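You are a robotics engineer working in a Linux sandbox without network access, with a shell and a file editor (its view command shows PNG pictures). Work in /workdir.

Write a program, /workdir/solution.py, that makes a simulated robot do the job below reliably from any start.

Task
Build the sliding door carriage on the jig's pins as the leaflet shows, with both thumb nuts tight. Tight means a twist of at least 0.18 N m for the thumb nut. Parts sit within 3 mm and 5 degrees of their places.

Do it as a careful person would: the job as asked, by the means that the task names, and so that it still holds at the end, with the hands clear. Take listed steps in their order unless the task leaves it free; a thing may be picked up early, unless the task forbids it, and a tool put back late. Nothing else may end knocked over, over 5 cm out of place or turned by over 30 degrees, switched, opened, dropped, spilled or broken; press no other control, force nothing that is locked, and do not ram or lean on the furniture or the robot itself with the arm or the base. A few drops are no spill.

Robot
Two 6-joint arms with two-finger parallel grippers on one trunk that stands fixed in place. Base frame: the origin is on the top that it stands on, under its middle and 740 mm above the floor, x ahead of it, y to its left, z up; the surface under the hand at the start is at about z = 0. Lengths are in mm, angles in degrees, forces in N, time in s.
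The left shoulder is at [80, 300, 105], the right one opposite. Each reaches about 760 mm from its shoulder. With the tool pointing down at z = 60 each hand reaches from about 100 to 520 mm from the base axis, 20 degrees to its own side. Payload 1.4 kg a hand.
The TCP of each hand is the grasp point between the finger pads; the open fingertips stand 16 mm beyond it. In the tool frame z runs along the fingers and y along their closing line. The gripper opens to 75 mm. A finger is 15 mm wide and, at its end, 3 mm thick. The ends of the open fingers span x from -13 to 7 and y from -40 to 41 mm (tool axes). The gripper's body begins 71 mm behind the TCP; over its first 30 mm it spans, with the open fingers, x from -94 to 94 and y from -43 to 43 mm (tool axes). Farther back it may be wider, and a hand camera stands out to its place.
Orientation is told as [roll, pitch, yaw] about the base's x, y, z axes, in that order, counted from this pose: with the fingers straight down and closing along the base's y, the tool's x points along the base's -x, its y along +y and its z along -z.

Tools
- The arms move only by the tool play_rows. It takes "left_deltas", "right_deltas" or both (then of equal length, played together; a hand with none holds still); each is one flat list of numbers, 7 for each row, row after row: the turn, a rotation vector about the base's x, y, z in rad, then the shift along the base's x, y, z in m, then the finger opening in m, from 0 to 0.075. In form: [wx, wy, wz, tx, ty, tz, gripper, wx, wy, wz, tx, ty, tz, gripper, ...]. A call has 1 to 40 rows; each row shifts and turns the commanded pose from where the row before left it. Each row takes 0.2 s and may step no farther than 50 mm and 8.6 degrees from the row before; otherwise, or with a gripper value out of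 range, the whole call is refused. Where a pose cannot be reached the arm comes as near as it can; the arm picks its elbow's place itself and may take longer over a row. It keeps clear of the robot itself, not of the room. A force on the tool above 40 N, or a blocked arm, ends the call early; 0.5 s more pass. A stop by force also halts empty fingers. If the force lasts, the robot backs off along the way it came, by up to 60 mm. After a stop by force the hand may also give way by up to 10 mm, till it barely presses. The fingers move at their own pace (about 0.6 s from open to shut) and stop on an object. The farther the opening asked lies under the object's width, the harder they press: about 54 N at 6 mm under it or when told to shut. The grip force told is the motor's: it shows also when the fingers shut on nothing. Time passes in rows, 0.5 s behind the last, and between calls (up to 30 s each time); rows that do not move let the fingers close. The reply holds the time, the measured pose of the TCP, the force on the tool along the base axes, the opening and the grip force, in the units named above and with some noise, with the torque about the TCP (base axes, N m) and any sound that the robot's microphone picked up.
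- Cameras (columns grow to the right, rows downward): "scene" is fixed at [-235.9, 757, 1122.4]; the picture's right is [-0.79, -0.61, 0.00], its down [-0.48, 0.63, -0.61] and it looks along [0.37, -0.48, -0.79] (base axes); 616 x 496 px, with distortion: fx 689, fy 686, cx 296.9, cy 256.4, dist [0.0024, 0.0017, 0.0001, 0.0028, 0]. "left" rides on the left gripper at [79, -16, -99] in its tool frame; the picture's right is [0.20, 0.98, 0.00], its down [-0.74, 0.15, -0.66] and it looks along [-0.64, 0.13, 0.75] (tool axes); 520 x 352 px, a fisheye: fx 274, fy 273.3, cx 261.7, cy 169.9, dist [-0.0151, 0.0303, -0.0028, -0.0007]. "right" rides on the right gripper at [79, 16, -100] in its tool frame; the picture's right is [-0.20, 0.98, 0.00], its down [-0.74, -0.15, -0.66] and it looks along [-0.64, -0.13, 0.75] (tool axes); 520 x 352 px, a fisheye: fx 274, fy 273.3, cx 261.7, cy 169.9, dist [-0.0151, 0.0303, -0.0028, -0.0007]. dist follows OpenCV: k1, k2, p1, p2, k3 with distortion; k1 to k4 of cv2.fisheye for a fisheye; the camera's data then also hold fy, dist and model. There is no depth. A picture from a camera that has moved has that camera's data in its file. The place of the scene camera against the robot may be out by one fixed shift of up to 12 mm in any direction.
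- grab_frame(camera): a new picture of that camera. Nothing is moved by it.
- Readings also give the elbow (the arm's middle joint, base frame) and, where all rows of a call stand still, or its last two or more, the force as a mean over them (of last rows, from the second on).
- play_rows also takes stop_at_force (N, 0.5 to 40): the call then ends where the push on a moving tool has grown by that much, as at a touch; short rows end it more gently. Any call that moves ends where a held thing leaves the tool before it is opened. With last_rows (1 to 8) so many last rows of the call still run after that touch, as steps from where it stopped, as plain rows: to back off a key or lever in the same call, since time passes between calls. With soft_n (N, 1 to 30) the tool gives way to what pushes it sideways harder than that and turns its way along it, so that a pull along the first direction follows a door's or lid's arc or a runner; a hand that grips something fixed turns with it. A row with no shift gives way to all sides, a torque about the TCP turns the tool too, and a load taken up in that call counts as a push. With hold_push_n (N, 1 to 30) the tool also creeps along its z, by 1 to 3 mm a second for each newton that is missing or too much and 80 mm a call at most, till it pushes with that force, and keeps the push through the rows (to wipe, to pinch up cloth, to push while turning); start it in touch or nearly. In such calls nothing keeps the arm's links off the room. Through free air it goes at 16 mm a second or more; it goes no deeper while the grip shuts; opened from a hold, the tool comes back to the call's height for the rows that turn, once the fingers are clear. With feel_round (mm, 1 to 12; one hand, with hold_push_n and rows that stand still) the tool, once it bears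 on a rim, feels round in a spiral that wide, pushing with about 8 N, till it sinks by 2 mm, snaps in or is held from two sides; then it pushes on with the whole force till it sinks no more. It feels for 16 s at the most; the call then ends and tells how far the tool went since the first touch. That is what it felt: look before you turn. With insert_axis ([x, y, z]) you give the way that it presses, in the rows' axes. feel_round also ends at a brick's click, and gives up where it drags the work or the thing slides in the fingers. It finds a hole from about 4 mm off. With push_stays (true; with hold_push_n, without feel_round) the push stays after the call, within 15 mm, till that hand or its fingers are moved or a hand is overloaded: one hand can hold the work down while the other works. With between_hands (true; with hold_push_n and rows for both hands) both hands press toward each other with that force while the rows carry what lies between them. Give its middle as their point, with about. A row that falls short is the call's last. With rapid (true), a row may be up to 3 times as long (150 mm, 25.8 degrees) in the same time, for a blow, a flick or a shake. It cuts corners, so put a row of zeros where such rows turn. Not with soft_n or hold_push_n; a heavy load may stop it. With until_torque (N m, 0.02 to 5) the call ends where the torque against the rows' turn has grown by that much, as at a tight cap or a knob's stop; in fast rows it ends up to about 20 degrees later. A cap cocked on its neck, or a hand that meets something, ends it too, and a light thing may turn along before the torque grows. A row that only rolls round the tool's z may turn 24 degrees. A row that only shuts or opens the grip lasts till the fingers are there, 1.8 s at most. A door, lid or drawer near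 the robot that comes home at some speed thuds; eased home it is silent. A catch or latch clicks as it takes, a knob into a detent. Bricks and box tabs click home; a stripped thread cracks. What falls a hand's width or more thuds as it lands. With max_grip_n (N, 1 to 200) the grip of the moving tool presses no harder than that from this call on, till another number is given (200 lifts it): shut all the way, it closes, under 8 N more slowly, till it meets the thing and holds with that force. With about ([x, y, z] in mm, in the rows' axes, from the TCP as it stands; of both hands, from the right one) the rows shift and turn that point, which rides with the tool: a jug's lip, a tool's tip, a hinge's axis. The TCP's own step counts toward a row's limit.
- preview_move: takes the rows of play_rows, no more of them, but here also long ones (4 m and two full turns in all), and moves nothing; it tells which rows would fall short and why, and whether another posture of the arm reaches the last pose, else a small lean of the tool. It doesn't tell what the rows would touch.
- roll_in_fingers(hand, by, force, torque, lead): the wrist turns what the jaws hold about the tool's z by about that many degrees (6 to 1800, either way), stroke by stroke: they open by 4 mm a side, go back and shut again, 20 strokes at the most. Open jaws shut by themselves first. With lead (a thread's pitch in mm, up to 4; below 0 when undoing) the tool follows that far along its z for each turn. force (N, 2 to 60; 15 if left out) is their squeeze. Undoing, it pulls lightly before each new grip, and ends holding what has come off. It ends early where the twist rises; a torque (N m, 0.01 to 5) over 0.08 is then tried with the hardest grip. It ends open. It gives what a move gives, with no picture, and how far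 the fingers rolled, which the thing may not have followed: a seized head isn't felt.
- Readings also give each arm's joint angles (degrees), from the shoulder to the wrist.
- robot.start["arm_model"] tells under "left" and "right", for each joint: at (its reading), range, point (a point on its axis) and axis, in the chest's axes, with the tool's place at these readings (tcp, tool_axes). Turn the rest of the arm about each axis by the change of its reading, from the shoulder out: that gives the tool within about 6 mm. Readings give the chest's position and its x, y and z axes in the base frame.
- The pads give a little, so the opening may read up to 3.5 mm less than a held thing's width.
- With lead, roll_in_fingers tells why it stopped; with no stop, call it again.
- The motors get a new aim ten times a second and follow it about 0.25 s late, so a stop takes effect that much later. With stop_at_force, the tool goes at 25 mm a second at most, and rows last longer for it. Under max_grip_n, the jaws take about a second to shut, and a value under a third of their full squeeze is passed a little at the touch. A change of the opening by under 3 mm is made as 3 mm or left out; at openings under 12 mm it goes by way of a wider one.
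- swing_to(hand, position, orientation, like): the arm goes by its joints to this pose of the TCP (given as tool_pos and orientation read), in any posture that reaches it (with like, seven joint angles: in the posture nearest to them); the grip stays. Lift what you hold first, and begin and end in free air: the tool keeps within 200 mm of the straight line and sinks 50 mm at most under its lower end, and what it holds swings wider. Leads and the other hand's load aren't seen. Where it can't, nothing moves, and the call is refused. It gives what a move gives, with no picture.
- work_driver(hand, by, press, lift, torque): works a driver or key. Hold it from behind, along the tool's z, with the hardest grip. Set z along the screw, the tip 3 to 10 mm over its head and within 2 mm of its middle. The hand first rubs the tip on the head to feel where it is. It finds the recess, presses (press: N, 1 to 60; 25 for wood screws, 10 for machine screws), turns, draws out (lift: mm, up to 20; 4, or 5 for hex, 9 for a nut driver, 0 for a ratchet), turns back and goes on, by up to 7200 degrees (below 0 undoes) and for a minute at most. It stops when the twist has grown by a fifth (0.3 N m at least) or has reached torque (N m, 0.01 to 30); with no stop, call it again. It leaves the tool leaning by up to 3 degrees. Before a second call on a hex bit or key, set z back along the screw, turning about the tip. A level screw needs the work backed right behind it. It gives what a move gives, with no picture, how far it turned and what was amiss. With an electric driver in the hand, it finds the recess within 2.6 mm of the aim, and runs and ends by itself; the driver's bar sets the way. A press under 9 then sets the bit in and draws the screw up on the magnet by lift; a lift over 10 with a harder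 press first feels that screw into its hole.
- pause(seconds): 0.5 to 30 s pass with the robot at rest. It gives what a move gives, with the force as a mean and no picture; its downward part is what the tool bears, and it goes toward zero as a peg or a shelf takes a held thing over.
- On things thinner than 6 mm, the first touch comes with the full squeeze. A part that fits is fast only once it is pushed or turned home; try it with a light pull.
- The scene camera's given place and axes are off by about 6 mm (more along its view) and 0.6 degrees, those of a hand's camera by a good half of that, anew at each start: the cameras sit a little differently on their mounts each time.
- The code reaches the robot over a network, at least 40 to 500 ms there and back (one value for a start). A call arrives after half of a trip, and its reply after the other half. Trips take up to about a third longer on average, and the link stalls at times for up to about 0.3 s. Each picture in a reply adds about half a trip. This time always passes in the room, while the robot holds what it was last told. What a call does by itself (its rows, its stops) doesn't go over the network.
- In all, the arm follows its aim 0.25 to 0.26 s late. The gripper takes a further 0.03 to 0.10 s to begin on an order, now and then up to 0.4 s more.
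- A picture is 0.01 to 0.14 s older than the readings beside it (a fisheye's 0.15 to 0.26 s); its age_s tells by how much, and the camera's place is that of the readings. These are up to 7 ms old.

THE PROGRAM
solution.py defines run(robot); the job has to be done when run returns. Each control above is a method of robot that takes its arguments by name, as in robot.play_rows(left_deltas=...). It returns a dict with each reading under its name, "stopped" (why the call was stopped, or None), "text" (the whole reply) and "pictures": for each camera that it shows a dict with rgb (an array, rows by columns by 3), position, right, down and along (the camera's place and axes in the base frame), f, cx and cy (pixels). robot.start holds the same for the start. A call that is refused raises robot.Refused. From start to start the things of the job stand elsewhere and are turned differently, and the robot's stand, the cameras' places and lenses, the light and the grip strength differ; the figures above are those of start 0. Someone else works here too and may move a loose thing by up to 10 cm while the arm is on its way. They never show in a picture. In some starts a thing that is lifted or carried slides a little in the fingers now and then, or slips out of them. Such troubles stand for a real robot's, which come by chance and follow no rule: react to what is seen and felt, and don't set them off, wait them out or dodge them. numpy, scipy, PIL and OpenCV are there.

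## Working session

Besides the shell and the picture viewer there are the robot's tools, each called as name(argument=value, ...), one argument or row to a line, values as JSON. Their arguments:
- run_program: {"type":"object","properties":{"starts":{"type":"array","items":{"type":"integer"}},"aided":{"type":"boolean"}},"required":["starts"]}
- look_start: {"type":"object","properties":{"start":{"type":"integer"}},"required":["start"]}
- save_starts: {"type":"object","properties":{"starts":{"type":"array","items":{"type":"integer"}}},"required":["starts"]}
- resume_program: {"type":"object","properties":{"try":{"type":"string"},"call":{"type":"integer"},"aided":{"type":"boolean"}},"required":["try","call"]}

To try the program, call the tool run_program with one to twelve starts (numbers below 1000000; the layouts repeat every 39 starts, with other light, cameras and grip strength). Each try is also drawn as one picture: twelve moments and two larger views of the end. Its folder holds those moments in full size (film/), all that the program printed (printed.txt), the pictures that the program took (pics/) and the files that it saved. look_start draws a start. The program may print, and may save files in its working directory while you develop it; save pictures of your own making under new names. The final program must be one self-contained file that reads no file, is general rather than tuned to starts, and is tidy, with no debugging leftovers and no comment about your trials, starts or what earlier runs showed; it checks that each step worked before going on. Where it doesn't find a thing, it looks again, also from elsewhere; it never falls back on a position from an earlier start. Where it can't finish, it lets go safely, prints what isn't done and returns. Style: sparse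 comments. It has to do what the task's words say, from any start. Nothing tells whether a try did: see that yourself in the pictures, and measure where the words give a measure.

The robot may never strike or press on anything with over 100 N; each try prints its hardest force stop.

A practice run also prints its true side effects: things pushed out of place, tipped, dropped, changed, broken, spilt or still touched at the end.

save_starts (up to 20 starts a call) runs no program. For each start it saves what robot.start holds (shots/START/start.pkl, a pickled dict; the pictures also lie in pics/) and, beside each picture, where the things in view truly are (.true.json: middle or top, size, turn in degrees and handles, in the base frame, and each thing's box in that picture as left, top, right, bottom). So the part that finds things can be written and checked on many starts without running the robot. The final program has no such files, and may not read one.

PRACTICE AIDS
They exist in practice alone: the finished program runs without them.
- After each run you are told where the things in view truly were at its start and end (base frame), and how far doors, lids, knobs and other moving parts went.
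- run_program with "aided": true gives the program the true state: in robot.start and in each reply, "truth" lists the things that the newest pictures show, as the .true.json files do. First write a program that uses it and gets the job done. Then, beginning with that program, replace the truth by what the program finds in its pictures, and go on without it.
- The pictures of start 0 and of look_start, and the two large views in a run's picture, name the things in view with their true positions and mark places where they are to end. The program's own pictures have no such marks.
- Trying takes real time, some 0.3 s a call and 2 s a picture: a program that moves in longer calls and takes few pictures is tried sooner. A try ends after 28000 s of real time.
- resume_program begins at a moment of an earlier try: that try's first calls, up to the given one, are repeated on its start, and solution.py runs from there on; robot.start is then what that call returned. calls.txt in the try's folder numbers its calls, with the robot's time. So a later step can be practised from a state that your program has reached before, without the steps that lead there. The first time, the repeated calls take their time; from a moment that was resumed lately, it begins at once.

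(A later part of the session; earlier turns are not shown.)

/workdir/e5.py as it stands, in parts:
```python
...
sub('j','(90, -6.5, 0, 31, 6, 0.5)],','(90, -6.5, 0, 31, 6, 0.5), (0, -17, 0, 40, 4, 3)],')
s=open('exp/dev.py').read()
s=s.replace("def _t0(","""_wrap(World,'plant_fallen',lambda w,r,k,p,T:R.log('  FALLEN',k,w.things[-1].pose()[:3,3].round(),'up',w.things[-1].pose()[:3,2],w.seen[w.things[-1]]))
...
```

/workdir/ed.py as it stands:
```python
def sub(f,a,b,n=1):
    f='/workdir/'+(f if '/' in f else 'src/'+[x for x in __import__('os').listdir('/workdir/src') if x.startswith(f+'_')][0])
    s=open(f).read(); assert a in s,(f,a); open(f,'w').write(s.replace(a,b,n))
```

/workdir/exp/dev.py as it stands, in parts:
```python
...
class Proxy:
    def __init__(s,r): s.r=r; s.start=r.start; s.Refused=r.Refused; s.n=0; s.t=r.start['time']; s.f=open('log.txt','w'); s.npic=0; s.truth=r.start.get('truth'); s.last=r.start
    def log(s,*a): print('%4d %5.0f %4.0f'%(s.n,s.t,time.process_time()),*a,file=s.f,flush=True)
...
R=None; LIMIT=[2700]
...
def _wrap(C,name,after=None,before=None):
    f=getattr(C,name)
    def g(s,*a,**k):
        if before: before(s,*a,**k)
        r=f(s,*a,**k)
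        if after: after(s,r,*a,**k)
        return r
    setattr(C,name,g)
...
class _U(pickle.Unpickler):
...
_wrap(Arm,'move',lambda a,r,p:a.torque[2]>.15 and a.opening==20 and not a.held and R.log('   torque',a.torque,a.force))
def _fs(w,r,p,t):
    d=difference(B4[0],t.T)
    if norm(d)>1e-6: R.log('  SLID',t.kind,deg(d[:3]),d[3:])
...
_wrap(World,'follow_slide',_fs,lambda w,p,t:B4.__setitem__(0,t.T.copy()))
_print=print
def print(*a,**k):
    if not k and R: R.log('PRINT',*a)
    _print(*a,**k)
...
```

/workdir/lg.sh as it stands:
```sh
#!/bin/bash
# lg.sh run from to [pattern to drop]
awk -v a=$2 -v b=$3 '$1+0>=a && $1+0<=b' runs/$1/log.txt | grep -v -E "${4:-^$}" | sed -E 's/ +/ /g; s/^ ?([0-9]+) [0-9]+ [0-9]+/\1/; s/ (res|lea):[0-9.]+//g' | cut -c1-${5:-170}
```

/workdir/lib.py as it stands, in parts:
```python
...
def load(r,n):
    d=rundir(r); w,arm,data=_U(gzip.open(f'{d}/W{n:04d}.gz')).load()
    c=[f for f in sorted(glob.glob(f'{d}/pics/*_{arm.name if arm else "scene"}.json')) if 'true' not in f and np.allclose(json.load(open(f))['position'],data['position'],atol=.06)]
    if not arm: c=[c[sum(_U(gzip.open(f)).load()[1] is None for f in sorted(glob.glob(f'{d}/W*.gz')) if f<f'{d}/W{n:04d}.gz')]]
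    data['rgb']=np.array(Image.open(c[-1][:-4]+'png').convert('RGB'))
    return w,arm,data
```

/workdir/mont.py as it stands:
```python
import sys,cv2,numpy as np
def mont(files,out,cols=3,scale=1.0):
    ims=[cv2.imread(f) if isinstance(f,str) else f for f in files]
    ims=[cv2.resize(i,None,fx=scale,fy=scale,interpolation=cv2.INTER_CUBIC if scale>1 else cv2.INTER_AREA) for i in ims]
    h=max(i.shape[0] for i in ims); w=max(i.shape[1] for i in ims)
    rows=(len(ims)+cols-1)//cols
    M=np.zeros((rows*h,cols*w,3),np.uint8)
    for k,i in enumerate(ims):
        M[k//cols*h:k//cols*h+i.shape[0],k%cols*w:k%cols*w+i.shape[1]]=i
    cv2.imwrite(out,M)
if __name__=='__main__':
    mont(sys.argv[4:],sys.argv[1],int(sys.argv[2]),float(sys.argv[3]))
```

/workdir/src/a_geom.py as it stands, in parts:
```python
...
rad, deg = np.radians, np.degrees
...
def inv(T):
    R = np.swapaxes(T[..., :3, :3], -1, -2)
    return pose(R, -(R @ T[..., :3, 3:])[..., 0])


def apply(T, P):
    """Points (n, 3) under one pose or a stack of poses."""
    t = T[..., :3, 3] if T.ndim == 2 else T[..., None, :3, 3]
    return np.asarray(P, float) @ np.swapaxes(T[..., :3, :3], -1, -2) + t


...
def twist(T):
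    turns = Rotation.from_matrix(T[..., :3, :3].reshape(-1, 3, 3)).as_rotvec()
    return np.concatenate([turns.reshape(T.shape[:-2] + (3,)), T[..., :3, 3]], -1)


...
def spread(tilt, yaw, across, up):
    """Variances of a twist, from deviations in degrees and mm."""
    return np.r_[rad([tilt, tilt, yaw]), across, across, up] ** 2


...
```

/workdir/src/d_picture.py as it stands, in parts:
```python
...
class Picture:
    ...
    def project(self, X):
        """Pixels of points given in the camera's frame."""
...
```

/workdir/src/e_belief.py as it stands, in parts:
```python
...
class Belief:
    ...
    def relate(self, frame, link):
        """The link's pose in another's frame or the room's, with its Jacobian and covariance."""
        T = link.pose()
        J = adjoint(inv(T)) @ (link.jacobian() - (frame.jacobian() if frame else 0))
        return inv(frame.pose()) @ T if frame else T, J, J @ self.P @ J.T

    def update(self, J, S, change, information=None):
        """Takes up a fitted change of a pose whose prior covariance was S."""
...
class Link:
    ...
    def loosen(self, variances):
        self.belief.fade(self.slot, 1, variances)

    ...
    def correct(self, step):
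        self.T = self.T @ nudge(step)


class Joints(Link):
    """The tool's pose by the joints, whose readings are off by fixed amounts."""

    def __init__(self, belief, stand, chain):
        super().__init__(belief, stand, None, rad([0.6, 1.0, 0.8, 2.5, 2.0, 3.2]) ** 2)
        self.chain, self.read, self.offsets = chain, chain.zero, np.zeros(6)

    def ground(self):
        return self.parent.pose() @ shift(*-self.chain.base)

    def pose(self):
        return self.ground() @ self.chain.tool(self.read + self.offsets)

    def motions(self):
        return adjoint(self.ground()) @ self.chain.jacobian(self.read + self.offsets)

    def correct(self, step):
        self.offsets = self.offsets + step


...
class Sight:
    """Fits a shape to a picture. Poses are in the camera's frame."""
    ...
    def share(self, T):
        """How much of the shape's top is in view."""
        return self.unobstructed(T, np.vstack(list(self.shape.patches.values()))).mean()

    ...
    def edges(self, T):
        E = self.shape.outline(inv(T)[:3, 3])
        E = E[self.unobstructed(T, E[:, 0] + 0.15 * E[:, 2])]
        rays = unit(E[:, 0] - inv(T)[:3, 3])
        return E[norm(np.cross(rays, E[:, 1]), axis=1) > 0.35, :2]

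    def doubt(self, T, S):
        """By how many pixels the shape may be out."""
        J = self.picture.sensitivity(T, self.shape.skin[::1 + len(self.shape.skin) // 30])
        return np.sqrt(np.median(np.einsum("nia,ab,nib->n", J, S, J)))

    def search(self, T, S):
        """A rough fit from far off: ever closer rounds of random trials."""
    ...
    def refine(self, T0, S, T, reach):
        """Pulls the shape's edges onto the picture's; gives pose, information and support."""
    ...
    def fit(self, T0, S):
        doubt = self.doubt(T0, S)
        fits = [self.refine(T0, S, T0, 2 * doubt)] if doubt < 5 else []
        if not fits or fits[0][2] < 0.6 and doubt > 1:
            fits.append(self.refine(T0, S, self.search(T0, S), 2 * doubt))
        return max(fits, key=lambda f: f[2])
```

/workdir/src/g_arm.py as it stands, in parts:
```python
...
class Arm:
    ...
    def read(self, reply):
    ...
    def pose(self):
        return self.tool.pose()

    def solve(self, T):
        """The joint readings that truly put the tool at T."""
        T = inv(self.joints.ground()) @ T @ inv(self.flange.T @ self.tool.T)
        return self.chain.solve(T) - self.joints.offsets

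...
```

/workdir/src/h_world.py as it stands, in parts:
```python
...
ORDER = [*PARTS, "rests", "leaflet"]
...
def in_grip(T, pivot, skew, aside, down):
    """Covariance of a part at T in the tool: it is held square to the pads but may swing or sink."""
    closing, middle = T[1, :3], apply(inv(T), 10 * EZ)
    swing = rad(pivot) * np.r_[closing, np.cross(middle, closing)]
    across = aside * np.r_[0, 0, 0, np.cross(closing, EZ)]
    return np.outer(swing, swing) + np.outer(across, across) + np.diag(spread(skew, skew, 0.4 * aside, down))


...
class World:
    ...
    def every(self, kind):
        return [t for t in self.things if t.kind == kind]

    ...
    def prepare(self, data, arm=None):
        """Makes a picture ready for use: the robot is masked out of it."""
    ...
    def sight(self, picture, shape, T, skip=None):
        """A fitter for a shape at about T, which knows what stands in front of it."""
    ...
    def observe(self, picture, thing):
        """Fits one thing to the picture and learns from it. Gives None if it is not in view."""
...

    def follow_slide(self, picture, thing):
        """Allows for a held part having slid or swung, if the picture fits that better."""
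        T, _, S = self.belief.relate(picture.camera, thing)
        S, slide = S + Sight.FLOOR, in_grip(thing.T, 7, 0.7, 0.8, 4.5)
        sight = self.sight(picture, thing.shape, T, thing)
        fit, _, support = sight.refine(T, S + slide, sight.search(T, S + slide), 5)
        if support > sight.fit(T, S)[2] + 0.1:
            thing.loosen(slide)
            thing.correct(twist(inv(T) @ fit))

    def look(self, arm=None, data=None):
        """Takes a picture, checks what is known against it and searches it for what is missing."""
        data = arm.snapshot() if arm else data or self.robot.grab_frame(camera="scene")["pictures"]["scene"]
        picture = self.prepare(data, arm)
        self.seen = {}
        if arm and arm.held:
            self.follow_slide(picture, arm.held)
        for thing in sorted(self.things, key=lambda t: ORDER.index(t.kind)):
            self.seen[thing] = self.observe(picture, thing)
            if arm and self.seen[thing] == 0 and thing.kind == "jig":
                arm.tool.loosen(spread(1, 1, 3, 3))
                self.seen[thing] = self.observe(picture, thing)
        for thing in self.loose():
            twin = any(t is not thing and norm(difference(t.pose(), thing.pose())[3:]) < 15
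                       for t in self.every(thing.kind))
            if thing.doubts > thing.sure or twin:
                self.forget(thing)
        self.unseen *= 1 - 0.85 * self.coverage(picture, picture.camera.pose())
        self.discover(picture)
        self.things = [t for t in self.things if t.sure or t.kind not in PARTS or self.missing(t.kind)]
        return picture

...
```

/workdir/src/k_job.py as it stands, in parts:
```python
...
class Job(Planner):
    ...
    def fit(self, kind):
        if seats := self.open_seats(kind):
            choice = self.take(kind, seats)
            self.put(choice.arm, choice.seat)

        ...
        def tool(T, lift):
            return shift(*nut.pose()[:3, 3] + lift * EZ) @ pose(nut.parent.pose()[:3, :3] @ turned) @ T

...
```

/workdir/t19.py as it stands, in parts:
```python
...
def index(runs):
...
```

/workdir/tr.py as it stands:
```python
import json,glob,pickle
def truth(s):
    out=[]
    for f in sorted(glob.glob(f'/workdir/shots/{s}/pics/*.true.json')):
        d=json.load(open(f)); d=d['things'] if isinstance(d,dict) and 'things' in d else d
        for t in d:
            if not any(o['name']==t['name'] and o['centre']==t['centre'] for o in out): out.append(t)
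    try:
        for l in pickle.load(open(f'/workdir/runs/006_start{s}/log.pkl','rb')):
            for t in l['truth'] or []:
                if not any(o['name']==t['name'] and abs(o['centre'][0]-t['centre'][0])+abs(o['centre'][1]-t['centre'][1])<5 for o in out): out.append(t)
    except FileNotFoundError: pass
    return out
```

run_program(
  starts=[21,22,23,24,26,28,29,30],
)

```text
start 21: the program ran to its end; ended at 1300 s after 921 calls; force stops 0; side effects: none; picture: runs/023_start21/film.png
truly, at the start (base frame, mm): carriage frame middle [154.0, 60.0, 22.0], turned -123.0 degrees; axle bush middle [307.0, 156.0, 10.0], turned 149.0 degrees; grooved door wheel middle [546.0, 365.0, 8.0], turned -63.0 degrees; axle bush middle [342.0, -335.0, 10.0], turned 110.0 degrees; grooved door wheel middle [169.0, -141.0, 8.0], turned -32.0 degrees; anti-jump block middle [481.0, -433.0, 9.0], turned -60.0 degrees; end buffer middle [411.0, -384.0, 9.0], turned 132.0 degrees; track wiper middle [487.0, 77.0, 9.0], turned 102.0 degrees; cover bar middle [434.0, -211.0, 9.0], turned -118.0 degrees; thumb nut middle [279.0, -31.0, 8.0], turned 39.0 degrees; thumb nut middle [285.0, -153.0, 8.0], turned -79.0 degrees; leaflet middle [646.0, -84.0, 133.0], turned -86.0 degrees; taped screw carton middle [750.0, 510.0, 30.0], turned -84.0 degrees
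truly, at the end (base frame, mm): carriage frame middle [382.0, -30.0, 40.0], turned -90.0 degrees; axle bush middle [370.0, 13.0, 35.0], turned 133.0 degrees; grooved door wheel middle [369.0, -73.0, 36.0], turned -123.0 degrees; axle bush middle [370.0, -73.0, 35.0], turned 141.0 degrees; grooved door wheel middle [370.0, 13.0, 36.0], turned -2.0 degrees; anti-jump block middle [361.0, -30.0, 35.0], turned -90.0 degrees; end buffer middle [369.0, -115.0, 35.0], turned -91.0 degrees; track wiper middle [371.0, 54.0, 35.0], turned -91.0 degrees; cover bar middle [370.0, -30.0, 53.0], turned -91.0 degrees; thumb nut middle [370.0, -73.0, 58.0], turned -25.0 degrees; thumb nut middle [370.0, 13.0, 58.0], turned 160.0 degrees

start 22: the program ran to its end; ended at 1440 s after 1040 calls; force stops 0; side effects: none; picture: runs/023_start22/film.png
truly, at the start (base frame, mm): carriage frame middle [238.0, 365.0, 22.0], turned -164.0 degrees; axle bush middle [461.0, 37.0, 10.0], turned -19.0 degrees; grooved door wheel middle [177.0, 136.0, 8.0], turned -117.0 degrees; axle bush middle [315.0, -171.0, 10.0], turned 36.0 degrees; grooved door wheel middle [285.0, 19.0, 8.0], turned -146.0 degrees; anti-jump block middle [218.0, -323.0, 9.0], turned -48.0 degrees; end buffer middle [433.0, -317.0, 9.0], turned 52.0 degrees; track wiper middle [530.0, 421.0, 9.0], turned 171.0 degrees; cover bar middle [179.0, -164.0, 9.0], turned 7.0 degrees; thumb nut middle [441.0, 110.0, 8.0], turned -167.0 degrees; thumb nut middle [416.0, -397.0, 8.0], turned -97.0 degrees; leaflet middle [655.0, -96.0, 133.0], turned -79.0 degrees; taped screw carton middle [750.0, 510.0, 30.0], turned -84.0 degrees
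truly, at the end (base frame, mm): carriage frame middle [382.0, -30.0, 40.0], turned -90.0 degrees; grooved door wheel middle [370.0, -72.0, 36.0], turned -102.0 degrees; grooved door wheel middle [370.0, 14.0, 36.0], turned -163.0 degrees; anti-jump block middle [361.0, -29.0, 35.0], turned -91.0 degrees; end buffer middle [369.0, -115.0, 35.0], turned -91.0 degrees; track wiper middle [371.0, 54.0, 35.0], turned -91.0 degrees; cover bar middle [370.0, -29.0, 53.0], turned 90.0 degrees; thumb nut middle [370.0, 13.0, 58.0], turned 170.0 degrees; thumb nut middle [370.0, -73.0, 58.0], turned -84.0 degrees
Mishap while fitting the wiper: the left arm was stopped: stopped in row 9 (left hand): the held thing left the tool; the commanded pose is now the measured one
Mishap while fitting the buffer: the right arm was stopped: stopped in row 7 (right hand): the held thing left the tool; the commanded pose is now the measured one

start 23: the program ran to its end; ended at 1536 s after 981 calls; force stops 0; side effects: none; picture: runs/023_start23/film.png
truly, at the start (base frame, mm): carriage frame middle [231.0, 103.0, 22.0], turned 111.0 degrees; axle bush middle [462.0, 383.0, 10.0], turned 8.0 degrees; grooved door wheel middle [485.0, 270.0, 8.0], turned -171.0 degrees; axle bush middle [333.0, -187.0, 10.0], turned 78.0 degrees; grooved door wheel middle [395.0, -199.0, 8.0], turned 140.0 degrees; anti-jump block middle [407.0, -415.0, 9.0], turned -120.0 degrees; end buffer middle [492.0, 34.0, 9.0], turned 48.0 degrees; track wiper middle [396.0, 137.0, 9.0], turned -28.0 degrees; cover bar middle [142.0, -127.0, 9.0], turned -63.0 degrees; thumb nut middle [186.0, 301.0, 8.0], turned 34.0 degrees; thumb nut middle [496.0, -326.0, 8.0], turned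 176.0 degrees; leaflet middle [638.0, -39.0, 133.0], turned -91.0 degrees; taped screw carton middle [750.0, 510.0, 30.0], turned -84.0 degrees
truly, at the end (base frame, mm): carriage frame middle [382.0, -29.0, 40.0], turned -90.0 degrees; grooved door wheel middle [370.0, 13.0, 36.0], turned 144.0 degrees; grooved door wheel middle [370.0, -72.0, 36.0], turned 169.0 degrees; anti-jump block middle [361.0, -29.0, 35.0], turned -90.0 degrees; end buffer middle [369.0, -115.0, 35.0], turned -90.0 degrees; track wiper middle [371.0, 54.0, 35.0], turned -90.0 degrees; cover bar middle [370.0, -30.0, 53.0], turned -91.0 degrees; thumb nut middle [370.0, 14.0, 58.0], turned -174.0 degrees; thumb nut middle [370.0, -72.0, 58.0], turned 176.0 degrees
Mishap while fitting the frame: the right arm was stopped: stopped in row 13 (right hand): the held thing left the tool; the commanded pose is now the measured one

start 24: the program ran to its end; ended at 1312 s after 924 calls; force stops 0; side effects: none; picture: runs/023_start24/film.png
truly, at the start (base frame, mm): carriage frame middle [188.0, -73.0, 22.0], turned -154.0 degrees; axle bush middle [309.0, 68.0, 10.0], turned 180.0 degrees; grooved door wheel middle [343.0, 339.0, 8.0], turned 153.0 degrees; axle bush middle [447.0, -478.0, 10.0], turned 123.0 degrees; grooved door wheel middle [176.0, -456.0, 8.0], turned -92.0 degrees; anti-jump block middle [429.0, -398.0, 9.0], turned -48.0 degrees; end buffer middle [190.0, -368.0, 9.0], turned 99.0 degrees; track wiper middle [471.0, -40.0, 9.0], turned -177.0 degrees; cover bar middle [193.0, -229.0, 9.0], turned 44.0 degrees; thumb nut middle [412.0, 73.0, 8.0], turned -169.0 degrees; thumb nut middle [465.0, -244.0, 8.0], turned -83.0 degrees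; taped screw carton middle [750.0, 410.0, 30.0], turned -84.0 degrees; leaflet middle [624.0, -94.0, 133.0], turned -86.0 degrees
truly, at the end (base frame, mm): carriage frame middle [382.0, -130.0, 40.0], turned -90.0 degrees; axle bush middle [370.0, -87.0, 35.0], turned 180.0 degrees; grooved door wheel middle [369.0, -173.0, 36.0], turned 93.0 degrees; axle bush middle [370.0, -173.0, 35.0], turned 153.0 degrees; grooved door wheel middle [370.0, -88.0, 36.0], turned -18.0 degrees; anti-jump block middle [361.0, -130.0, 35.0], turned -90.0 degrees; end buffer middle [369.0, -216.0, 35.0], turned -90.0 degrees; track wiper middle [370.0, -47.0, 35.0], turned -90.0 degrees; cover bar middle [370.0, -130.0, 53.0], turned 89.0 degrees; thumb nut middle [370.0, -173.0, 58.0], turned 42.0 degrees; thumb nut middle [370.0, -87.0, 58.0], turned -54.0 degrees

start 26: the program ran to its end; ended at 1529 s after 1131 calls; force stops 0; side effects: none; picture: runs/023_start26/film.png
truly, at the start (base frame, mm): carriage frame middle [191.0, 419.0, 22.0], turned -11.0 degrees; axle bush middle [425.0, 22.0, 10.0], turned -53.0 degrees; grooved door wheel middle [98.0, 84.0, 8.0], turned -172.0 degrees; axle bush middle [352.0, -177.0, 10.0], turned -43.0 degrees; grooved door wheel middle [189.0, 26.0, 8.0], turned 154.0 degrees; anti-jump block middle [377.0, -351.0, 9.0], turned 160.0 degrees; end buffer middle [444.0, -179.0, 9.0], turned -131.0 degrees; track wiper middle [483.0, 316.0, 9.0], turned 61.0 degrees; cover bar middle [252.0, -272.0, 19.0], turned -170.0 degrees; thumb nut middle [293.0, 126.0, 8.0], turned 92.0 degrees; thumb nut middle [476.0, -433.0, 8.0], turned -168.0 degrees; leaflet middle [617.0, 51.0, 133.0], turned -95.0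 degrees; taped screw carton middle [700.0, 510.0, 30.0], turned -84.0 degrees
truly, at the end (base frame, mm): carriage frame middle [332.0, -31.0, 40.0], turned -90.0 degrees; axle bush middle [209.0, -47.0, 10.0], turned -16.0 degrees; grooved door wheel middle [98.0, 84.0, 8.0], turned -172.0 degrees; axle bush middle [352.0, -177.0, 10.0], turned -43.0 degrees; grooved door wheel middle [189.0, 26.0, 8.0], turned 154.0 degrees; anti-jump block middle [377.0, -351.0, 9.0], turned 160.0 degrees; end buffer middle [444.0, -179.0, 9.0], turned -131.0 degrees; track wiper middle [483.0, 316.0, 9.0], turned 61.0 degrees; cover bar middle [252.0, -272.0, 19.0], turned -170.0 degrees; thumb nut middle [293.0, 126.0, 8.0], turned 92.0 degrees; thumb nut middle [476.0, -433.0, 8.0], turned -168.0 degrees
Mishap while fitting the frame: it does not go onto its peg
Mishap while fitting the frame: it does not sit in its place
Mishap while fitting the bush: it does not go onto its peg
Mishap while fitting the bush: it does not go onto its peg
Mishap while fitting the bush: it does not go onto its peg
Mishap while fitting the bush: it does not go onto its peg
Mishap while fitting the bush: it does not go onto its peg
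Mishap while fitting the bush: it does not go onto its peg
Mishap while fitting the bush: it does not go onto its peg
Mishap while fitting the bush: it does not go onto its peg
Stopped (too many mishaps). Not done: fitting the bush, fitting the wheel, fitting the block, fitting the wiper, fitting the buffer, fitting the bar, fitting the nut, tightening the nuts.

start 28: the program ran to its end; ended at 1245 s after 925 calls; force stops 0; side effects: none; picture: runs/023_start28/film.png
truly, at the start (base frame, mm): carriage frame middle [474.0, 574.0, 22.0], turned -29.0 degrees; axle bush middle [237.0, 293.0, 10.0], turned -72.0 degrees; grooved door wheel middle [469.0, 227.0, 8.0], turned 4.0 degrees; axle bush middle [482.0, 8.0, 10.0], turned -56.0 degrees; grooved door wheel middle [202.0, -41.0, 8.0], turned -1.0 degrees; anti-jump block middle [288.0, 117.0, 9.0], turned -144.0 degrees; end buffer middle [415.0, -81.0, 9.0], turned 123.0 degrees; track wiper middle [377.0, 317.0, 9.0], turned -20.0 degrees; cover bar middle [121.0, -129.0, 9.0], turned -166.0 degrees; thumb nut middle [242.0, 372.0, 8.0], turned -138.0 degrees; thumb nut middle [202.0, 31.0, 8.0], turned 23.0 degrees; leaflet middle [671.0, 195.0, 133.0], turned -87.0 degrees
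truly, at the end (base frame, mm): carriage frame middle [382.0, 171.0, 40.0], turned -90.0 degrees; grooved door wheel middle [370.0, 214.0, 36.0], turned -28.0 degrees; grooved door wheel middle [369.0, 128.0, 36.0], turned 14.0 degrees; anti-jump block middle [361.0, 171.0, 35.0], turned -90.0 degrees; end buffer middle [369.0, 85.0, 35.0], turned -91.0 degrees; track wiper middle [370.0, 254.0, 35.0], turned -90.0 degrees; cover bar middle [370.0, 171.0, 53.0], turned -91.0 degrees; thumb nut middle [370.0, 214.0, 58.0], turned 162.0 degrees; thumb nut middle [370.0, 128.0, 58.0], turned 35.0 degrees
Mishap while fitting the buffer: it cannot be set down as it is held

start 29: the program ran to its end; ended at 1118 s after 858 calls; force stops 0; side effects: none; picture: runs/023_start29/film.png
truly, at the start (base frame, mm): carriage frame middle [109.0, 485.0, 22.0], turned 36.0 degrees; axle bush middle [248.0, 315.0, 10.0], turned -62.0 degrees; grooved door wheel middle [458.0, 486.0, 8.0], turned -8.0 degrees; axle bush middle [296.0, 276.0, 10.0], turned -29.0 degrees; grooved door wheel middle [358.0, -8.0, 8.0], turned 95.0 degrees; anti-jump block middle [339.0, -155.0, 9.0], turned -37.0 degrees; end buffer middle [447.0, -53.0, 9.0], turned -74.0 degrees; track wiper middle [380.0, 364.0, 9.0], turned -178.0 degrees; cover bar middle [178.0, 103.0, 9.0], turned -178.0 degrees; thumb nut middle [539.0, 463.0, 8.0], turned -21.0 degrees; thumb nut middle [192.0, 189.0, 8.0], turned -8.0 degrees; leaflet middle [653.0, 193.0, 133.0], turned -92.0 degrees
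truly, at the end (base frame, mm): carriage frame middle [382.0, 171.0, 40.0], turned -90.0 degrees; grooved door wheel middle [371.0, 214.0, 36.0], turned -69.0 degrees; grooved door wheel middle [370.0, 128.0, 36.0], turned 124.0 degrees; anti-jump block middle [361.0, 171.0, 35.0], turned -91.0 degrees; end buffer middle [369.0, 85.0, 35.0], turned -90.0 degrees; track wiper middle [371.0, 254.0, 35.0], turned -91.0 degrees; cover bar middle [370.0, 170.0, 53.0], turned 90.0 degrees; thumb nut middle [370.0, 214.0, 58.0], turned -124.0 degrees; thumb nut middle [370.0, 128.0, 58.0], turned -7.0 degrees

start 30: the program ran to its end; ended at 2004 s after 1185 calls; force stops 0; side effects: none; picture: runs/023_start30/film.png
truly, at the start (base frame, mm): carriage frame middle [240.0, 362.0, 27.0], turned 13.0 degrees; axle bush middle [196.0, -18.0, 10.0], turned 4.0 degrees; grooved door wheel middle [349.0, 137.0, 8.0], turned 93.0 degrees; axle bush middle [456.0, -124.0, 10.0], turned 159.0 degrees; grooved door wheel middle [406.0, -223.0, 8.0], turned -94.0 degrees; anti-jump block middle [344.0, -361.0, 9.0], turned -31.0 degrees; end buffer middle [529.0, -326.0, 9.0], turned 74.0 degrees; track wiper middle [411.0, 257.0, 9.0], turned 89.0 degrees; cover bar middle [293.0, -136.0, 9.0], turned 115.0 degrees; thumb nut middle [163.0, 67.0, 8.0], turned 129.0 degrees; thumb nut middle [503.0, 41.0, 8.0], turned -97.0 degrees; leaflet middle [646.0, 27.0, 133.0], turned -88.0 degrees; taped screw carton middle [750.0, 510.0, 30.0], turned -84.0 degrees
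truly, at the end (base frame, mm): carriage frame middle [382.0, -29.0, 40.0], turned -90.0 degrees; grooved door wheel middle [370.0, 13.0, 36.0], turned 18.0 degrees; grooved door wheel middle [369.0, -72.0, 36.0], turned -51.0 degrees; anti-jump block middle [361.0, -29.0, 35.0], turned -90.0 degrees; end buffer middle [369.0, -114.0, 35.0], turned -90.0 degrees; track wiper middle [370.0, 54.0, 35.0], turned -89.0 degrees; cover bar middle [370.0, -30.0, 53.0], turned 89.0 degrees; thumb nut middle [370.0, -72.0, 58.0], turned 58.0 degrees; thumb nut middle [370.0, 14.0, 58.0], turned 56.0 degrees
```

```bash
cd /workdir; ./lg.sh 023_start26 0 330 'at \[|descend|plant|grip|home' 165 | head -70
```

```text
0 look s bar:0.77 blo:0.92 wip:0.85 whe:0.86 whe:0.83 nut:0.88 nut:0.68 
7 look s wip:0.86 whe:0.78 nut:0.87 buf:0.89 
8 look s wip:0.86 buf:0.89 whe:0.77 nut:0.87 
13 look l blo:0.00 wip:0.84 buf:0.69 whe:0.94 whe:0.77 nut:0.87 bus:0.00 jig:0.83 fra:0.90 
18 look l jig:0.67 bar:0.80 blo:0.00 bus:0.70 
22 look l jig:0.67 bar:0.94 blo:0.38 wip:0.32 buf:0.33 nut:0.00 nut:0.00 bus:0.56 bus:0.58 
26 look l jig:0.62 bar:0.71 buf:0.29 whe:0.00 bus:0.33 
33 look r jig:0.93 fra:0.92 wip:0.64 buf:0.88 whe:0.93 whe:0.88 nut:0.74 bus:0.00 
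37 look r jig:0.90 fra:0.87 whe:0.93 whe:0.89 nut:0.82 bus:0.40 
41 forget bush [ 353. -178. 0.] 2
41 look r jig:0.90 bar:0.00 blo:0.87 wip:0.62 buf:0.85 nut:0.67 nut:0.69 bus:0.00 bus:0.00 bus:0.60 
42 look s jig:0.92 fra:0.82 bar:0.82 blo:0.93 buf:0.89 whe:0.75 whe:0.84 nut:0.88 bus:0.55 
47 look r bar:0.90 blo:0.65 buf:0.73 bus:0.58 
52 forget nut [ 482. -424. -0.] 1
52 look r nut:0.00 nut:0.88 
52 CHECKPOINT frame
59 look l jig:0.90 fra:0.00 nut:0.56 bus:0.00 
59 forget frame [182. 418. 0.] 1
64 look l jig:0.88 fra:0.84 nut:0.77 bus:0.00 
69 look l jig:0.92 fra:0.83 nut:0.84 bus:0.00 
78 look l jig:0.90 fra:0.74 nut:0.83 bus:0.00 held [-0.26 0.3 -0.27 0.1 0.08 -0.32]
83 SLID frame [-0.07 0.4 -0.12] [ 0.85 -0.21 -1.12]
83 forget bush [425. 29. -0.] 2
83 look l jig:0.47 fra:0.84 whe:0.00 bus:0.00 bus:0.00 bus:0.63 held [-0.32 0.69 -0.38 0.97 -0.15 -1.46]
95 look l jig:0.55 fra:0.81 whe:0.00 bus:0.00 bus:0.61 held [-0.3 0.65 -0.4 0.97 -0.15 -1.44]
95 insert frame 14
109 forget wheel [187. 33. 0.] 2
109 look l jig:0.72 fra:0.79 whe:0.00 bus:0.00 bus:0.64 whe:0.93 held [-0.49 -0.74 -0.25 0.89 -0.12 -1.51]
113 look l jig:0.72 fra:0.84 whe:0.95 bus:0.00 bus:0.64 held [-0.55 -1.17 -0.25 0.87 -0.12 -1.49]
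122 look l jig:0.74 fra:0.80 whe:0.95 bus:0.00 bus:0.67 held [-0.69 -1.28 -0.18 0.85 -0.11 -1.53]
126 look l jig:0.72 fra:0.81 whe:0.91 bus:0.00 bus:0.64 held [-0.78 -1.64 -0.16 0.8 -0.11 -1.55]
135 look l jig:0.76 fra:0.78 whe:0.94 bus:0.00 bus:0.67 held [-0.88 -1.85 -0.09 0.78 -0.1 -1.65]
139 look l jig:0.74 fra:0.79 whe:0.80 bus:0.00 bus:0.70 held [-0.98 -1.92 -0.06 0.76 -0.09 -1.64]
148 look l jig:0.75 fra:0.79 whe:0.95 bus:0.00 bus:0.75 held [-1.11 -2.08 0.01 0.72 -0.08 -1.7 ]
152 look l jig:0.73 fra:0.80 whe:0.87 bus:0.00 bus:0.68 held [-1.22 -2.27 0. 0.68 -0.07 -1.73]
152 PRINT Mishap while fitting the frame: it does not go onto its peg
165 PUT frame [411.54 205.71 0. ] tilt 0.0 yaw -60.0
170 look l jig:0.78 fra:0.85 bar:0.00 blo:0.68 wip:0.95 nut:0.76 
174 forget bar [ 249. -268. 16.] 2
174 look l jig:0.86 fra:0.85 bar:0.00 blo:0.75 wip:0.95 nut:0.78 
182 look l jig:0.81 fra:0.81 blo:0.78 wip:0.95 nut:0.76 bus:0.00 held [ 0.14 0.14 0.15 -0.23 0.01 -1.32]
186 look l jig:0.71 fra:0.77 whe:0.95 bus:0.63 held [ 0.08 0.33 0.14 0.08 -0.03 -1.71]
193 look l jig:0.76 fra:0.80 whe:0.95 bus:0.00 bus:0.63 held [ 0.06 0.35 0.14 0.2 -0.04 -1.86]
193 insert frame 14
220 look l jig:0.63 fra:0.86 whe:0.31 bus:0.63 bus:0.29 
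220 PRINT Mishap while fitting the frame: it does not sit in its place
225 look l jig:0.73 fra:0.86 blo:0.00 whe:0.00 bus:0.61 bus:0.30 
225 any frame [318. -18. 21.] 1.77 up [-0. 0.01 1. ]
229 look l jig:0.70 fra:0.82 whe:0.00 bus:0.60 bus:0.31 
229 any frame [318. -18. 20.] 1.72 up [-0. 0.01 1. ]
238 look l jig:0.70 fra:0.78 whe:0.92 bus:0.67 held [-0.24 -0.16 -0.03 -1.26 -0.13 -1.67]
242 look l jig:0.73 fra:0.85 whe:0.92 bus:0.71 held [-0.28 -0.06 0. -1.18 -0.13 -1.85]
249 look l jig:0.72 fra:0.80 whe:0.95 bus:0.00 bus:0.67 held [-0.27 -0.08 -0. -1.15 -0.12 -1.87]
249 insert frame 14
277 look l jig:0.66 fra:0.83 whe:0.00 bus:0.65 bus:0.00 
277 PUT frame [ -2.19 -10.94 20.1 ] tilt 1.0 yaw -0.1
277 CHECKPOINT bush
281 look l jig:0.82 fra:0.43 buf:0.00 bus:0.72 
285 look l jig:0.78 fra:0.44 bus:0.55 
292 look l jig:0.85 fra:0.91 buf:0.00 bus:0.46 bus:0.57 bar:0.83 held [ 0.15 0.13 0. -0.59 0.1 -0.51]
296 look l jig:0.60 fra:0.36 bar:0.73 blo:0.00 bus:0.00 bus:0.63 held [ 0.05 0.02 0. -0.64 0.1 -0.57]
304 forget block [ 376. -350. 0.] 2
304 forget bush [ 353. -167. -0.] 2
304 look l jig:0.66 fra:0.39 bar:0.72 blo:0.00 bus:0.00 bus:0.63 blo:0.85 held [-0.02 0.01 0. -0.63 0.1 -0.58]
304 insert bush 36
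312 look l jig:0.64 fra:0.38 bar:0.74 blo:0.85 bus:0.59 held [-0.09 -0.16 0. -0.67 0.09 -0.59]
316 look l jig:0.65 fra:0.39 bar:0.75 blo:0.88 bus:0.60 held [-0.15 -0.13 -0. -0.64 0.08 -0.56]
330 look l jig:0.63 fra:0.41 bar:0.73 blo:0.87 bus:0.68 held [-0.2 -0.26 -0. -0.66 0.07 -0.57]
```

```bash
cd /workdir && d=runs/023_start26; python3 mont.py v/m.png 2 0.95 $d/L0013.jpg $d/L0022.jpg $d/L0095.jpg $d/L0304.jpg
```

```text
(no output)
```

View /workdir/v/m.png

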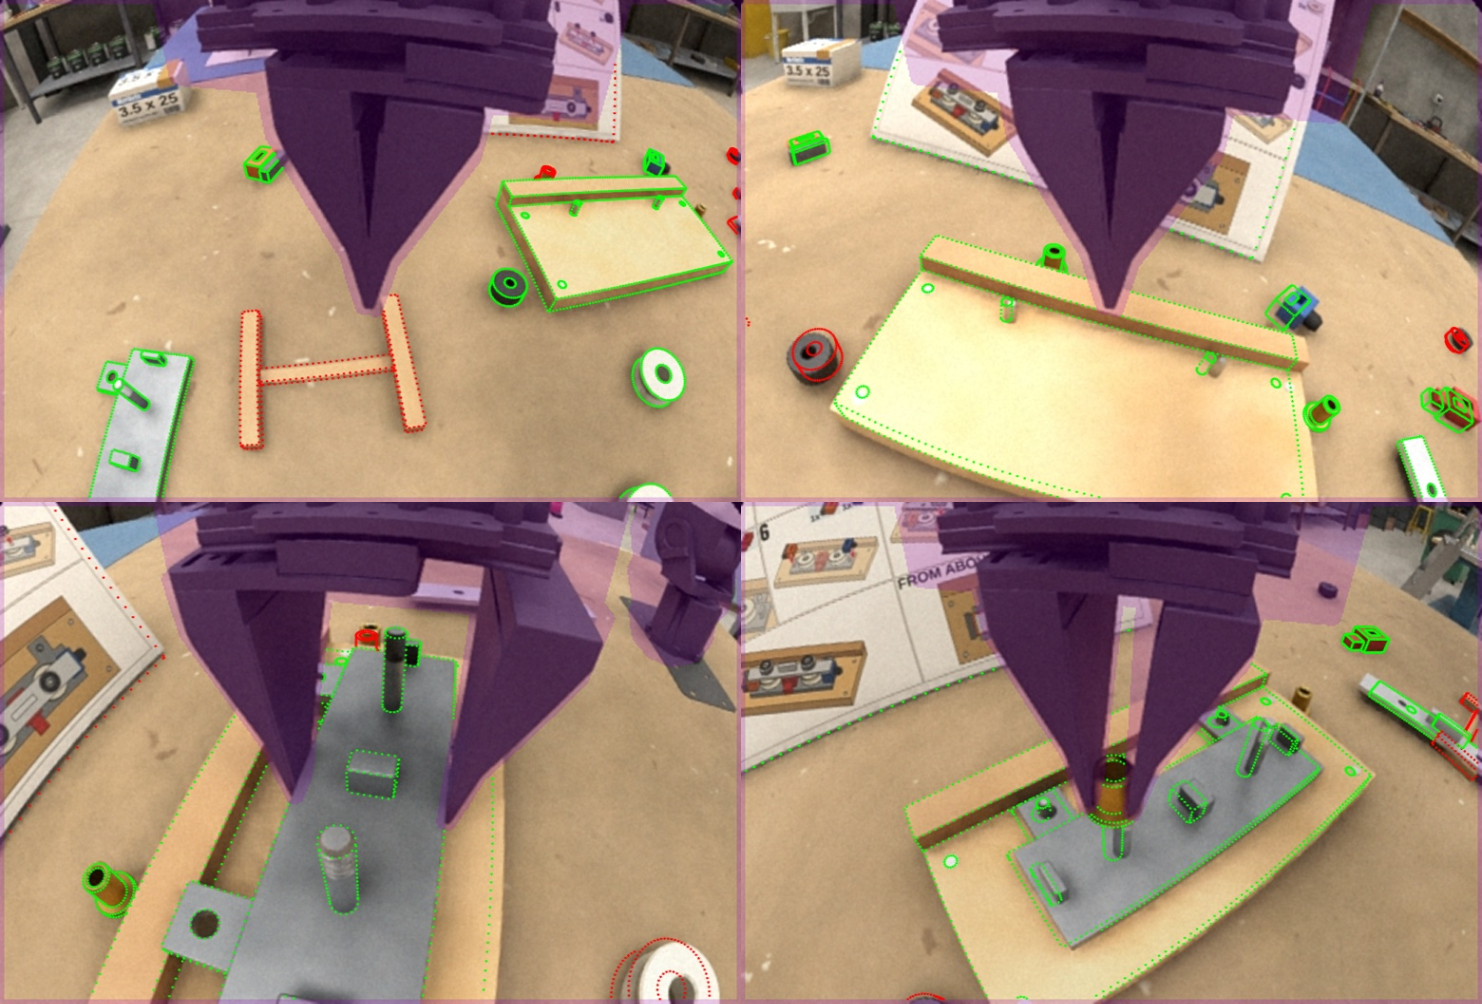

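```bash
cd /workdir && export OMP_NUM_THREADS=1 OPENBLAS_NUM_THREADS=1; cat > t38.py <<'E'
from lib import *
ims=[]
for n in map(int,sys.argv[2:]):
    w,arm,data=load(sys.argv[1],n); p=w.prepare(data,arm)
    if not w.every('jig'): continue
    jig=w.every('jig')[0]
    T,J,S=w.belief.relate(p.camera,jig); sg=w.sight(p,jig.shape,T,jig)
    f,_,s=sg.fit(T,S+Sight.FLOOR)
    out='%d doubt %.1f tight %.2f %s'%(n,sg.doubt(T,S),s,twist(inv(T)@f)*[57,57,57,1,1,1])
    for S2 in (S+np.diag(spread(1.5,1.5,4,4)),)*2:
        f2,_,s2=sg.refine(T,S2,sg.search(T,S2),5); out+=' | %.2f %s'%(s2,(twist(inv(T)@f2)*[57,57,57,1,1,1]).round(1))
    print(out,'off',deg(arm.joints.offsets).round(1),'jig',jig.pose()[:3,3].round(1))
    a=cv2.resize(p.rgb[...,::-1].astype(np.uint8),None,fx=1.5,fy=1.5,interpolation=cv2.INTER_CUBIC)
    for TT,c in ((f,(0,0,255)),(f2,(0,160,0))):
        for u,v in p.project(apply(TT,sg.edges(TT)[:,0])): cv2.circle(a,(int(((u+.5)*1.5-.5)*8),int(((v+.5)*1.5-.5)*8)),5,c,-1,cv2.LINE_AA,3)
    ims.append(cv2.rotate(a,cv2.ROTATE_180))
cv2.imwrite('v/m.png',np.hstack(ims[:2]))
E
python3 t38.py 023_start26 18 22 26 33 37 59 83 95 304
```

```text
18 doubt 4.5 tight 0.67 [ 0.09 -0.3   0.35  2.95  3.8  -6.6 ] | 0.91 [-0.4 -0.9  0.1  3.2 -3.9  2.7] | 0.91 [-0.4 -0.9  0.1  3.2 -3.9  2.7] off [ 0.1 -0.1  0.1  1.2  0.2  0.7] jig [329.5 -23.2  -0. ]
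22 doubt 2.4 tight 0.66 [-0.08 -0.26  0.46 -3.    0.97  2.14] | 0.91 [-0.5 -0.7  0.1  1.1 -5.8  9.8] | 0.91 [-0.5 -0.7  0.1  1.1 -5.8  9.8] off [ 0.6 -1.1  0.4  2.5  0.4  1.7] jig [331.1 -20.3  -0. ]
26 doubt 2.2 tight 0.56 [-0.2  -0.05 -0.   -1.3  -4.81 -0.43] | 0.88 [-0.7 -0.9 -0.3  1.1 -8.2  7.4] | 0.88 [-0.7 -0.9 -0.3  1.1 -8.2  7.4] off [ 0.8 -0.4 -0.2  2.8  0.6  1.8] jig [331. -19.  -0.]
33 doubt 16.1 tight 0.93 [ 3.57  0.5  -1.95  0.21 10.14  5.55] | 0.93 [ 3.7  0.5 -1.9  0.2 10.2  5.4] | 0.93 [ 3.7  0.5 -1.9  0.2 10.2  5.4] off [0. 0. 0. 0. 0. 0.] jig [331.2 -19.2  -0. ]
37 doubt 2.7 tight 0.90 [-0.12  0.22 -0.01 -0.86 -0.76  0.3 ] | 0.90 [-0.3  0.3 -0.  -0.6 -0.8  0.4] | 0.90 [-0.3  0.3 -0.  -0.6 -0.8  0.4] off [-0.1  0.7  0.1  1.7 -2.5 -1.6] jig [330.1 -19.9  -0.1]
59 doubt 1.9 tight 0.90 [-0.01 -0.22 -0.08  1.58 -0.77  1.73] | 0.90 [-0.1  0.2 -0.3  1.8 -0.6  0.7] | 0.90 [-0.1  0.2 -0.2  1.8 -0.6  0.8] off [ 0.6 -0.7  0.5  2.2  0.2  1.5] jig [329.5 -19.6  -0. ]
83 doubt 1.6 tight 0.47 [ 0.18  0.09 -0.08  0.01 -1.2   1.07] | 0.96 [-0.4 -0.5 -0.2 -1.2 -4.7  7.3] | 0.96 [-0.3 -0.5 -0.2 -1.2 -4.7  7.3] off [0.2 0.5 0.4 0.8 0.2 0.8] jig [330.2 -20.8  -0.1]
95 doubt 1.4 tight 0.55 [ 0.16  0.09  0.02 -0.29 -0.8   0.65] | 0.96 [-0.2 -0.8 -0.2 -1.2 -4.   6.3] | 0.96 [-0.2 -0.8 -0.2 -1.7 -4.   6.3] off [0.1 0.5 0.3 0.8 0.1 0.6] jig [330.2 -21.   -0.1]
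304 doubt 1.0 tight 0.66 [-0.04  0.   -0.16  0.11 -1.66  0.29] | 0.76 [ 0.  -0.3 -0.3  0.7 -3.9  3.4] | 0.76 [ 0.  -0.3 -0.3  0.7 -3.9  3.4] off [-0.   1.1 -0.6  1.3  0.3  0.3] jig [329.1 -20.2  -0.1]
```

View /workdir/v/m.png

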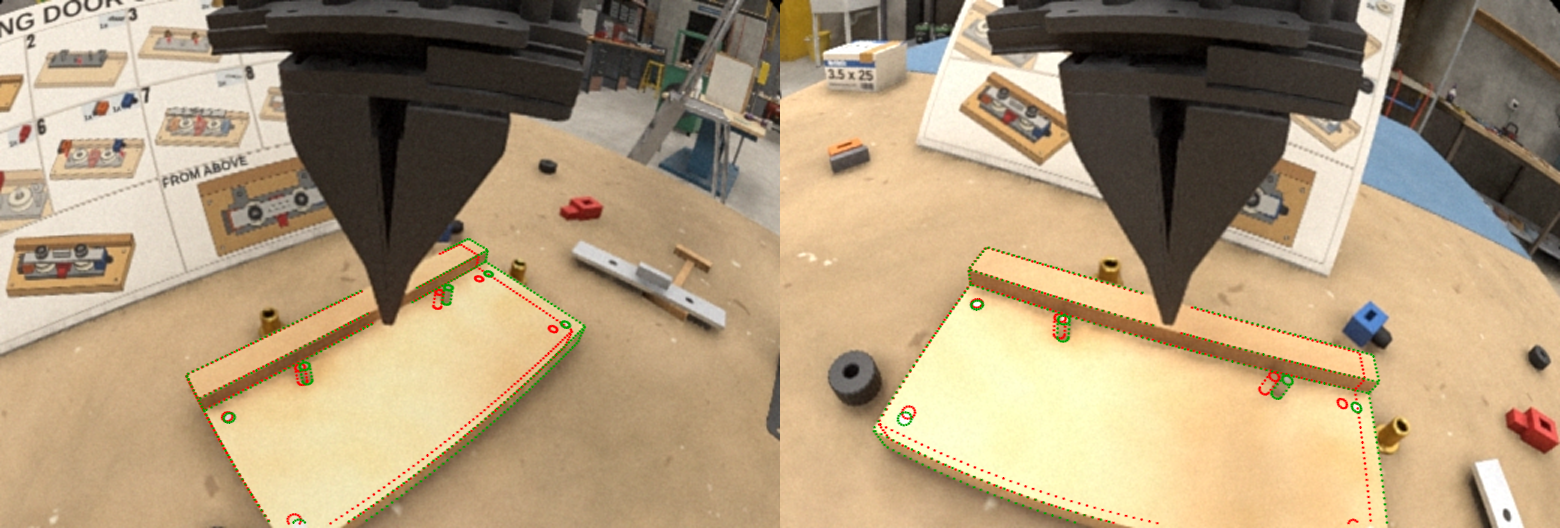

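```bash
cd /workdir && export OMP_NUM_THREADS=1 OPENBLAS_NUM_THREADS=1; python3 - <<'E'
from ed import sub
sub('e','fits[0][2] < 0.6 and doubt > 1:','fits[0][2] < (0.85 if doubt > 2 else 0.6) and doubt > 1:')
sub('e','''        super().__init__(belief, stand, None, rad([0.6, 1.0, 0.8, 2.5, 2.0, 3.2]) ** 2)
''','''        super().__init__(belief, stand, None, self.ERRORS)
''')
sub('e','''off by fixed amounts."""
''','''off by fixed amounts."""

    ERRORS = rad([0.6, 1.0, 0.8, 2.5, 2.0, 3.2]) ** 2
''')
sub('g','''    def solve(self, T):
        """The joint readings that truly put the tool at T."""''','''    def unlearn(self):
        """Opens what has been learnt of the arm's errors to doubt again."""
        self.joints.loosen(Joints.ERRORS / 4)
        self.joints.parent.loosen(spread(0.1, 0.1, 4, 4))
        self.flange.loosen(spread(0.1, 0.1, 1, 1))

    def solve(self, T):
        """The joint readings that truly put the tool at T."""''')
sub('h','''    def follow_slide(self, picture, thing):
        """Allows for a held part having slid or swung, if the picture fits that better."""
        T, _, S = self.belief.relate(picture.camera, thing)
        S, slide = S + Sight.FLOOR, in_grip(thing.T, 7, 0.7, 0.8, 4.5)
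        sight = self.sight(picture, thing.shape, T, thing)
        fit, _, support = sight.refine(T, S + slide, sight.search(T, S + slide), 5)
        if support > sight.fit(T, S)[2] + 0.1:
            thing.loosen(slide)
            thing.correct(twist(inv(T) @ fit))
''','''    def better_fit(self, picture, thing, slack, least):
        """The change of pose, within some slack, by which a thing fits the picture clearly better; or None."""
        T, _, S = self.belief.relate(picture.camera, thing)
        S, sight = S + Sight.FLOOR, self.sight(picture, thing.shape, T, thing)
        if sight.share(T) > 0.2 and (support := sight.fit(T, S)[2]) < 0.87:
            fit, _, better = sight.refine(T, S + slack, sight.search(T, S + slack), 5)
            if better > max(support + 0.1, least):
                return twist(inv(T) @ fit)

    def reconsider(self, picture, arm, thing):
        """Allows for a held part having slid, or for the jig or the frame having been misjudged."""
        if thing.kind == "jig":
            if (change := self.better_fit(picture, thing, np.diag(spread(1.5, 1.5, 4, 4)), 0.7)) is not None:
                arm.unlearn()
                _, J, S = self.belief.relate(picture.camera, thing)
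                self.belief.update(J, S + Sight.FLOOR, change)
        elif thing is arm.held or thing.kind == "frame":
            held = thing is arm.held
            slack = in_grip(thing.T, 7, 0.7, 0.8, 4.5) if held else np.diag(spread(1, 1.5, 2.5, 2.5))
            if (change := self.better_fit(picture, thing, slack, 0 if held else 0.7)) is not None:
                thing.loosen(slack)
                thing.correct(change)
''')
sub('h','''        if arm and arm.held:
            self.follow_slide(picture, arm.held)
        for thing in sorted(self.things, key=lambda t: ORDER.index(t.kind)):
            self.seen[thing] = self.observe(picture, thing)
            if arm and self.seen[thing] == 0 and thing.kind == "jig":
                arm.tool.loosen(spread(1, 1, 3, 3))
                self.seen[thing] = self.observe(picture, thing)
''','''        for thing in sorted(self.things, key=lambda t: ORDER.index(t.kind)):
            if arm:
                self.reconsider(picture, arm, thing)
            self.seen[thing] = self.observe(picture, thing)
''')
s=open('exp/dev.py').read()
a=s.index('def _fs('); b=s.index('_print=print')
s=s[:a]+"_wrap(World,'better_fit',lambda w,r,p,t,*a:r is not None and R.log('  REFIT',t.kind,deg(r[:3]),r[3:]))\n"+s[b:]
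open('exp/dev.py','w').write(s)
E
cat > t39.py <<'E'
from lib import *
from lib import _U
from multiprocessing import Pool
def one(r):
    out=[]; n_=0; t0=time.process_time()
    for f in sorted(glob.glob(f'/workdir/runs/{r}/W*.gz')):
        n=int(f[-7:-3]); w,arm,data=_U(gzip.open(f)).load()
        if not arm or not w.every('jig') or n>600: continue
        w,arm,data=load(r,n); p=w.prepare(data,arm); n_+=1
        jig=w.every('jig')[0]
        c=w.better_fit(p,jig,np.diag(spread(1.5,1.5,4,4)),0.7)
        if c is not None:
            out.append('%d jig %s'%(n,(c*[57,57,57,1,1,1]).round(1))); w.reconsider(p,arm,jig)
        s=w.observe(p,jig)
        if s==0: out.append('%d jig0'%n)
        for t in w.every('frame'):
            if t is not arm.held:
                c=w.better_fit(p,t,np.diag(spread(1,1.5,2.5,2.5)),0.7)
                if c is not None: out.append('%d fra%s %s'%(n,'' if t.parent else '(loose)',(c*[57,57,57,1,1,1]).round(1)))
    return r,n_,round(time.process_time()-t0),len(out),out[:5]
rs=[os.path.basename(d) for d in sorted(glob.glob('/workdir/runs/02[23]_*'))]
with Pool(4) as P:
    for o in P.imap(one,rs): print(*o)
E
nproc; python3 t39.py
```

```text
1
022_start13 79 15 1 ['564 fra [-0.1 -0.2 -0.1  0.1  0.3  0.2]']
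022_start15 78 12 1 ['573 fra [ 0.8  0.4  0.  -0.1  0.2 -1. ]']
022_start16 75 12 0 []
022_start17 82 12 0 []
022_start19 83 11 1 ['593 fra [ 0.3  0.3 -0.3  0.6  0.1  0.1]']
022_start20 80 12 0 []
022_start27 78 12 2 ['27 fra(loose) [-1.2 -0.4  0.3  1.1  2.1  4.6]', '51 fra(loose) [-0.5 -0.3  0.4  1.   0.2  6.7]']
022_start37 83 14 3 ['286 fra [0.5 0.5 0.1 1.4 0.4 0.6]', '309 fra [-0.4  0.4  0.3  1.   0.3  0.9]', '538 jig [-0.5  0.   0.   1.1 -2.3 -5.1]']
023_start21 81 15 0 []
023_start22 83 13 2 ['535 fra [ 1.3  0.2 -0.1 -0.1 -0.2 -0.5]', '541 fra [ 1.7  0.1  0.1  0.  -0.1 -1.5]']
023_start23 78 14 1 ['261 jig [-0.   0.   0.2 -0.6 -1.5  0.4]']
023_start24 80 14 6 ['260 fra [ 0.2 -0.5 -0.1 -0.9 -0.2 -0.1]', '266 fra [ 0.  -0.4 -0.2 -0.9  0.  -0.2]', '319 fra [-0.2 -0.5 -0.2 -1.2  0.5  1.1]', '325 fra [-0.7 -0.5 -0.3 -0.7  0.4  0.8]', '337 fra [-0.9 -0.4 -0.3 -1.1  0.3  1.1]']
023_start26 75 29 90 ['22 jig [-0.5 -0.7  0.1  1.1 -5.8  9.8]', '26 jig [-0.7 -0.9 -0.3  1.1 -8.2  7.4]', '59 fra(loose) [ 0.1 -0.8 -0.6  6.8 -4.2  1.8]', '83 jig [-0.4 -0.5 -0.2 -1.2 -4.7  7.3]', '95 jig [-0.2 -0.7 -0.2 -1.1 -4.   6.2]']
023_start28 77 11 0 []
023_start29 80 17 1 ['319 fra [ 0.2  0.7  0.3  0.6  0.4 -0.8]']
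023_start30 85 10 2 ['439 fra [-0.1  0.1 -0.1 -0.5  0.3 -0.4]', '474 jig [-0.6 -0.3 -0.1  0.8 -1.5  0.6]']
```

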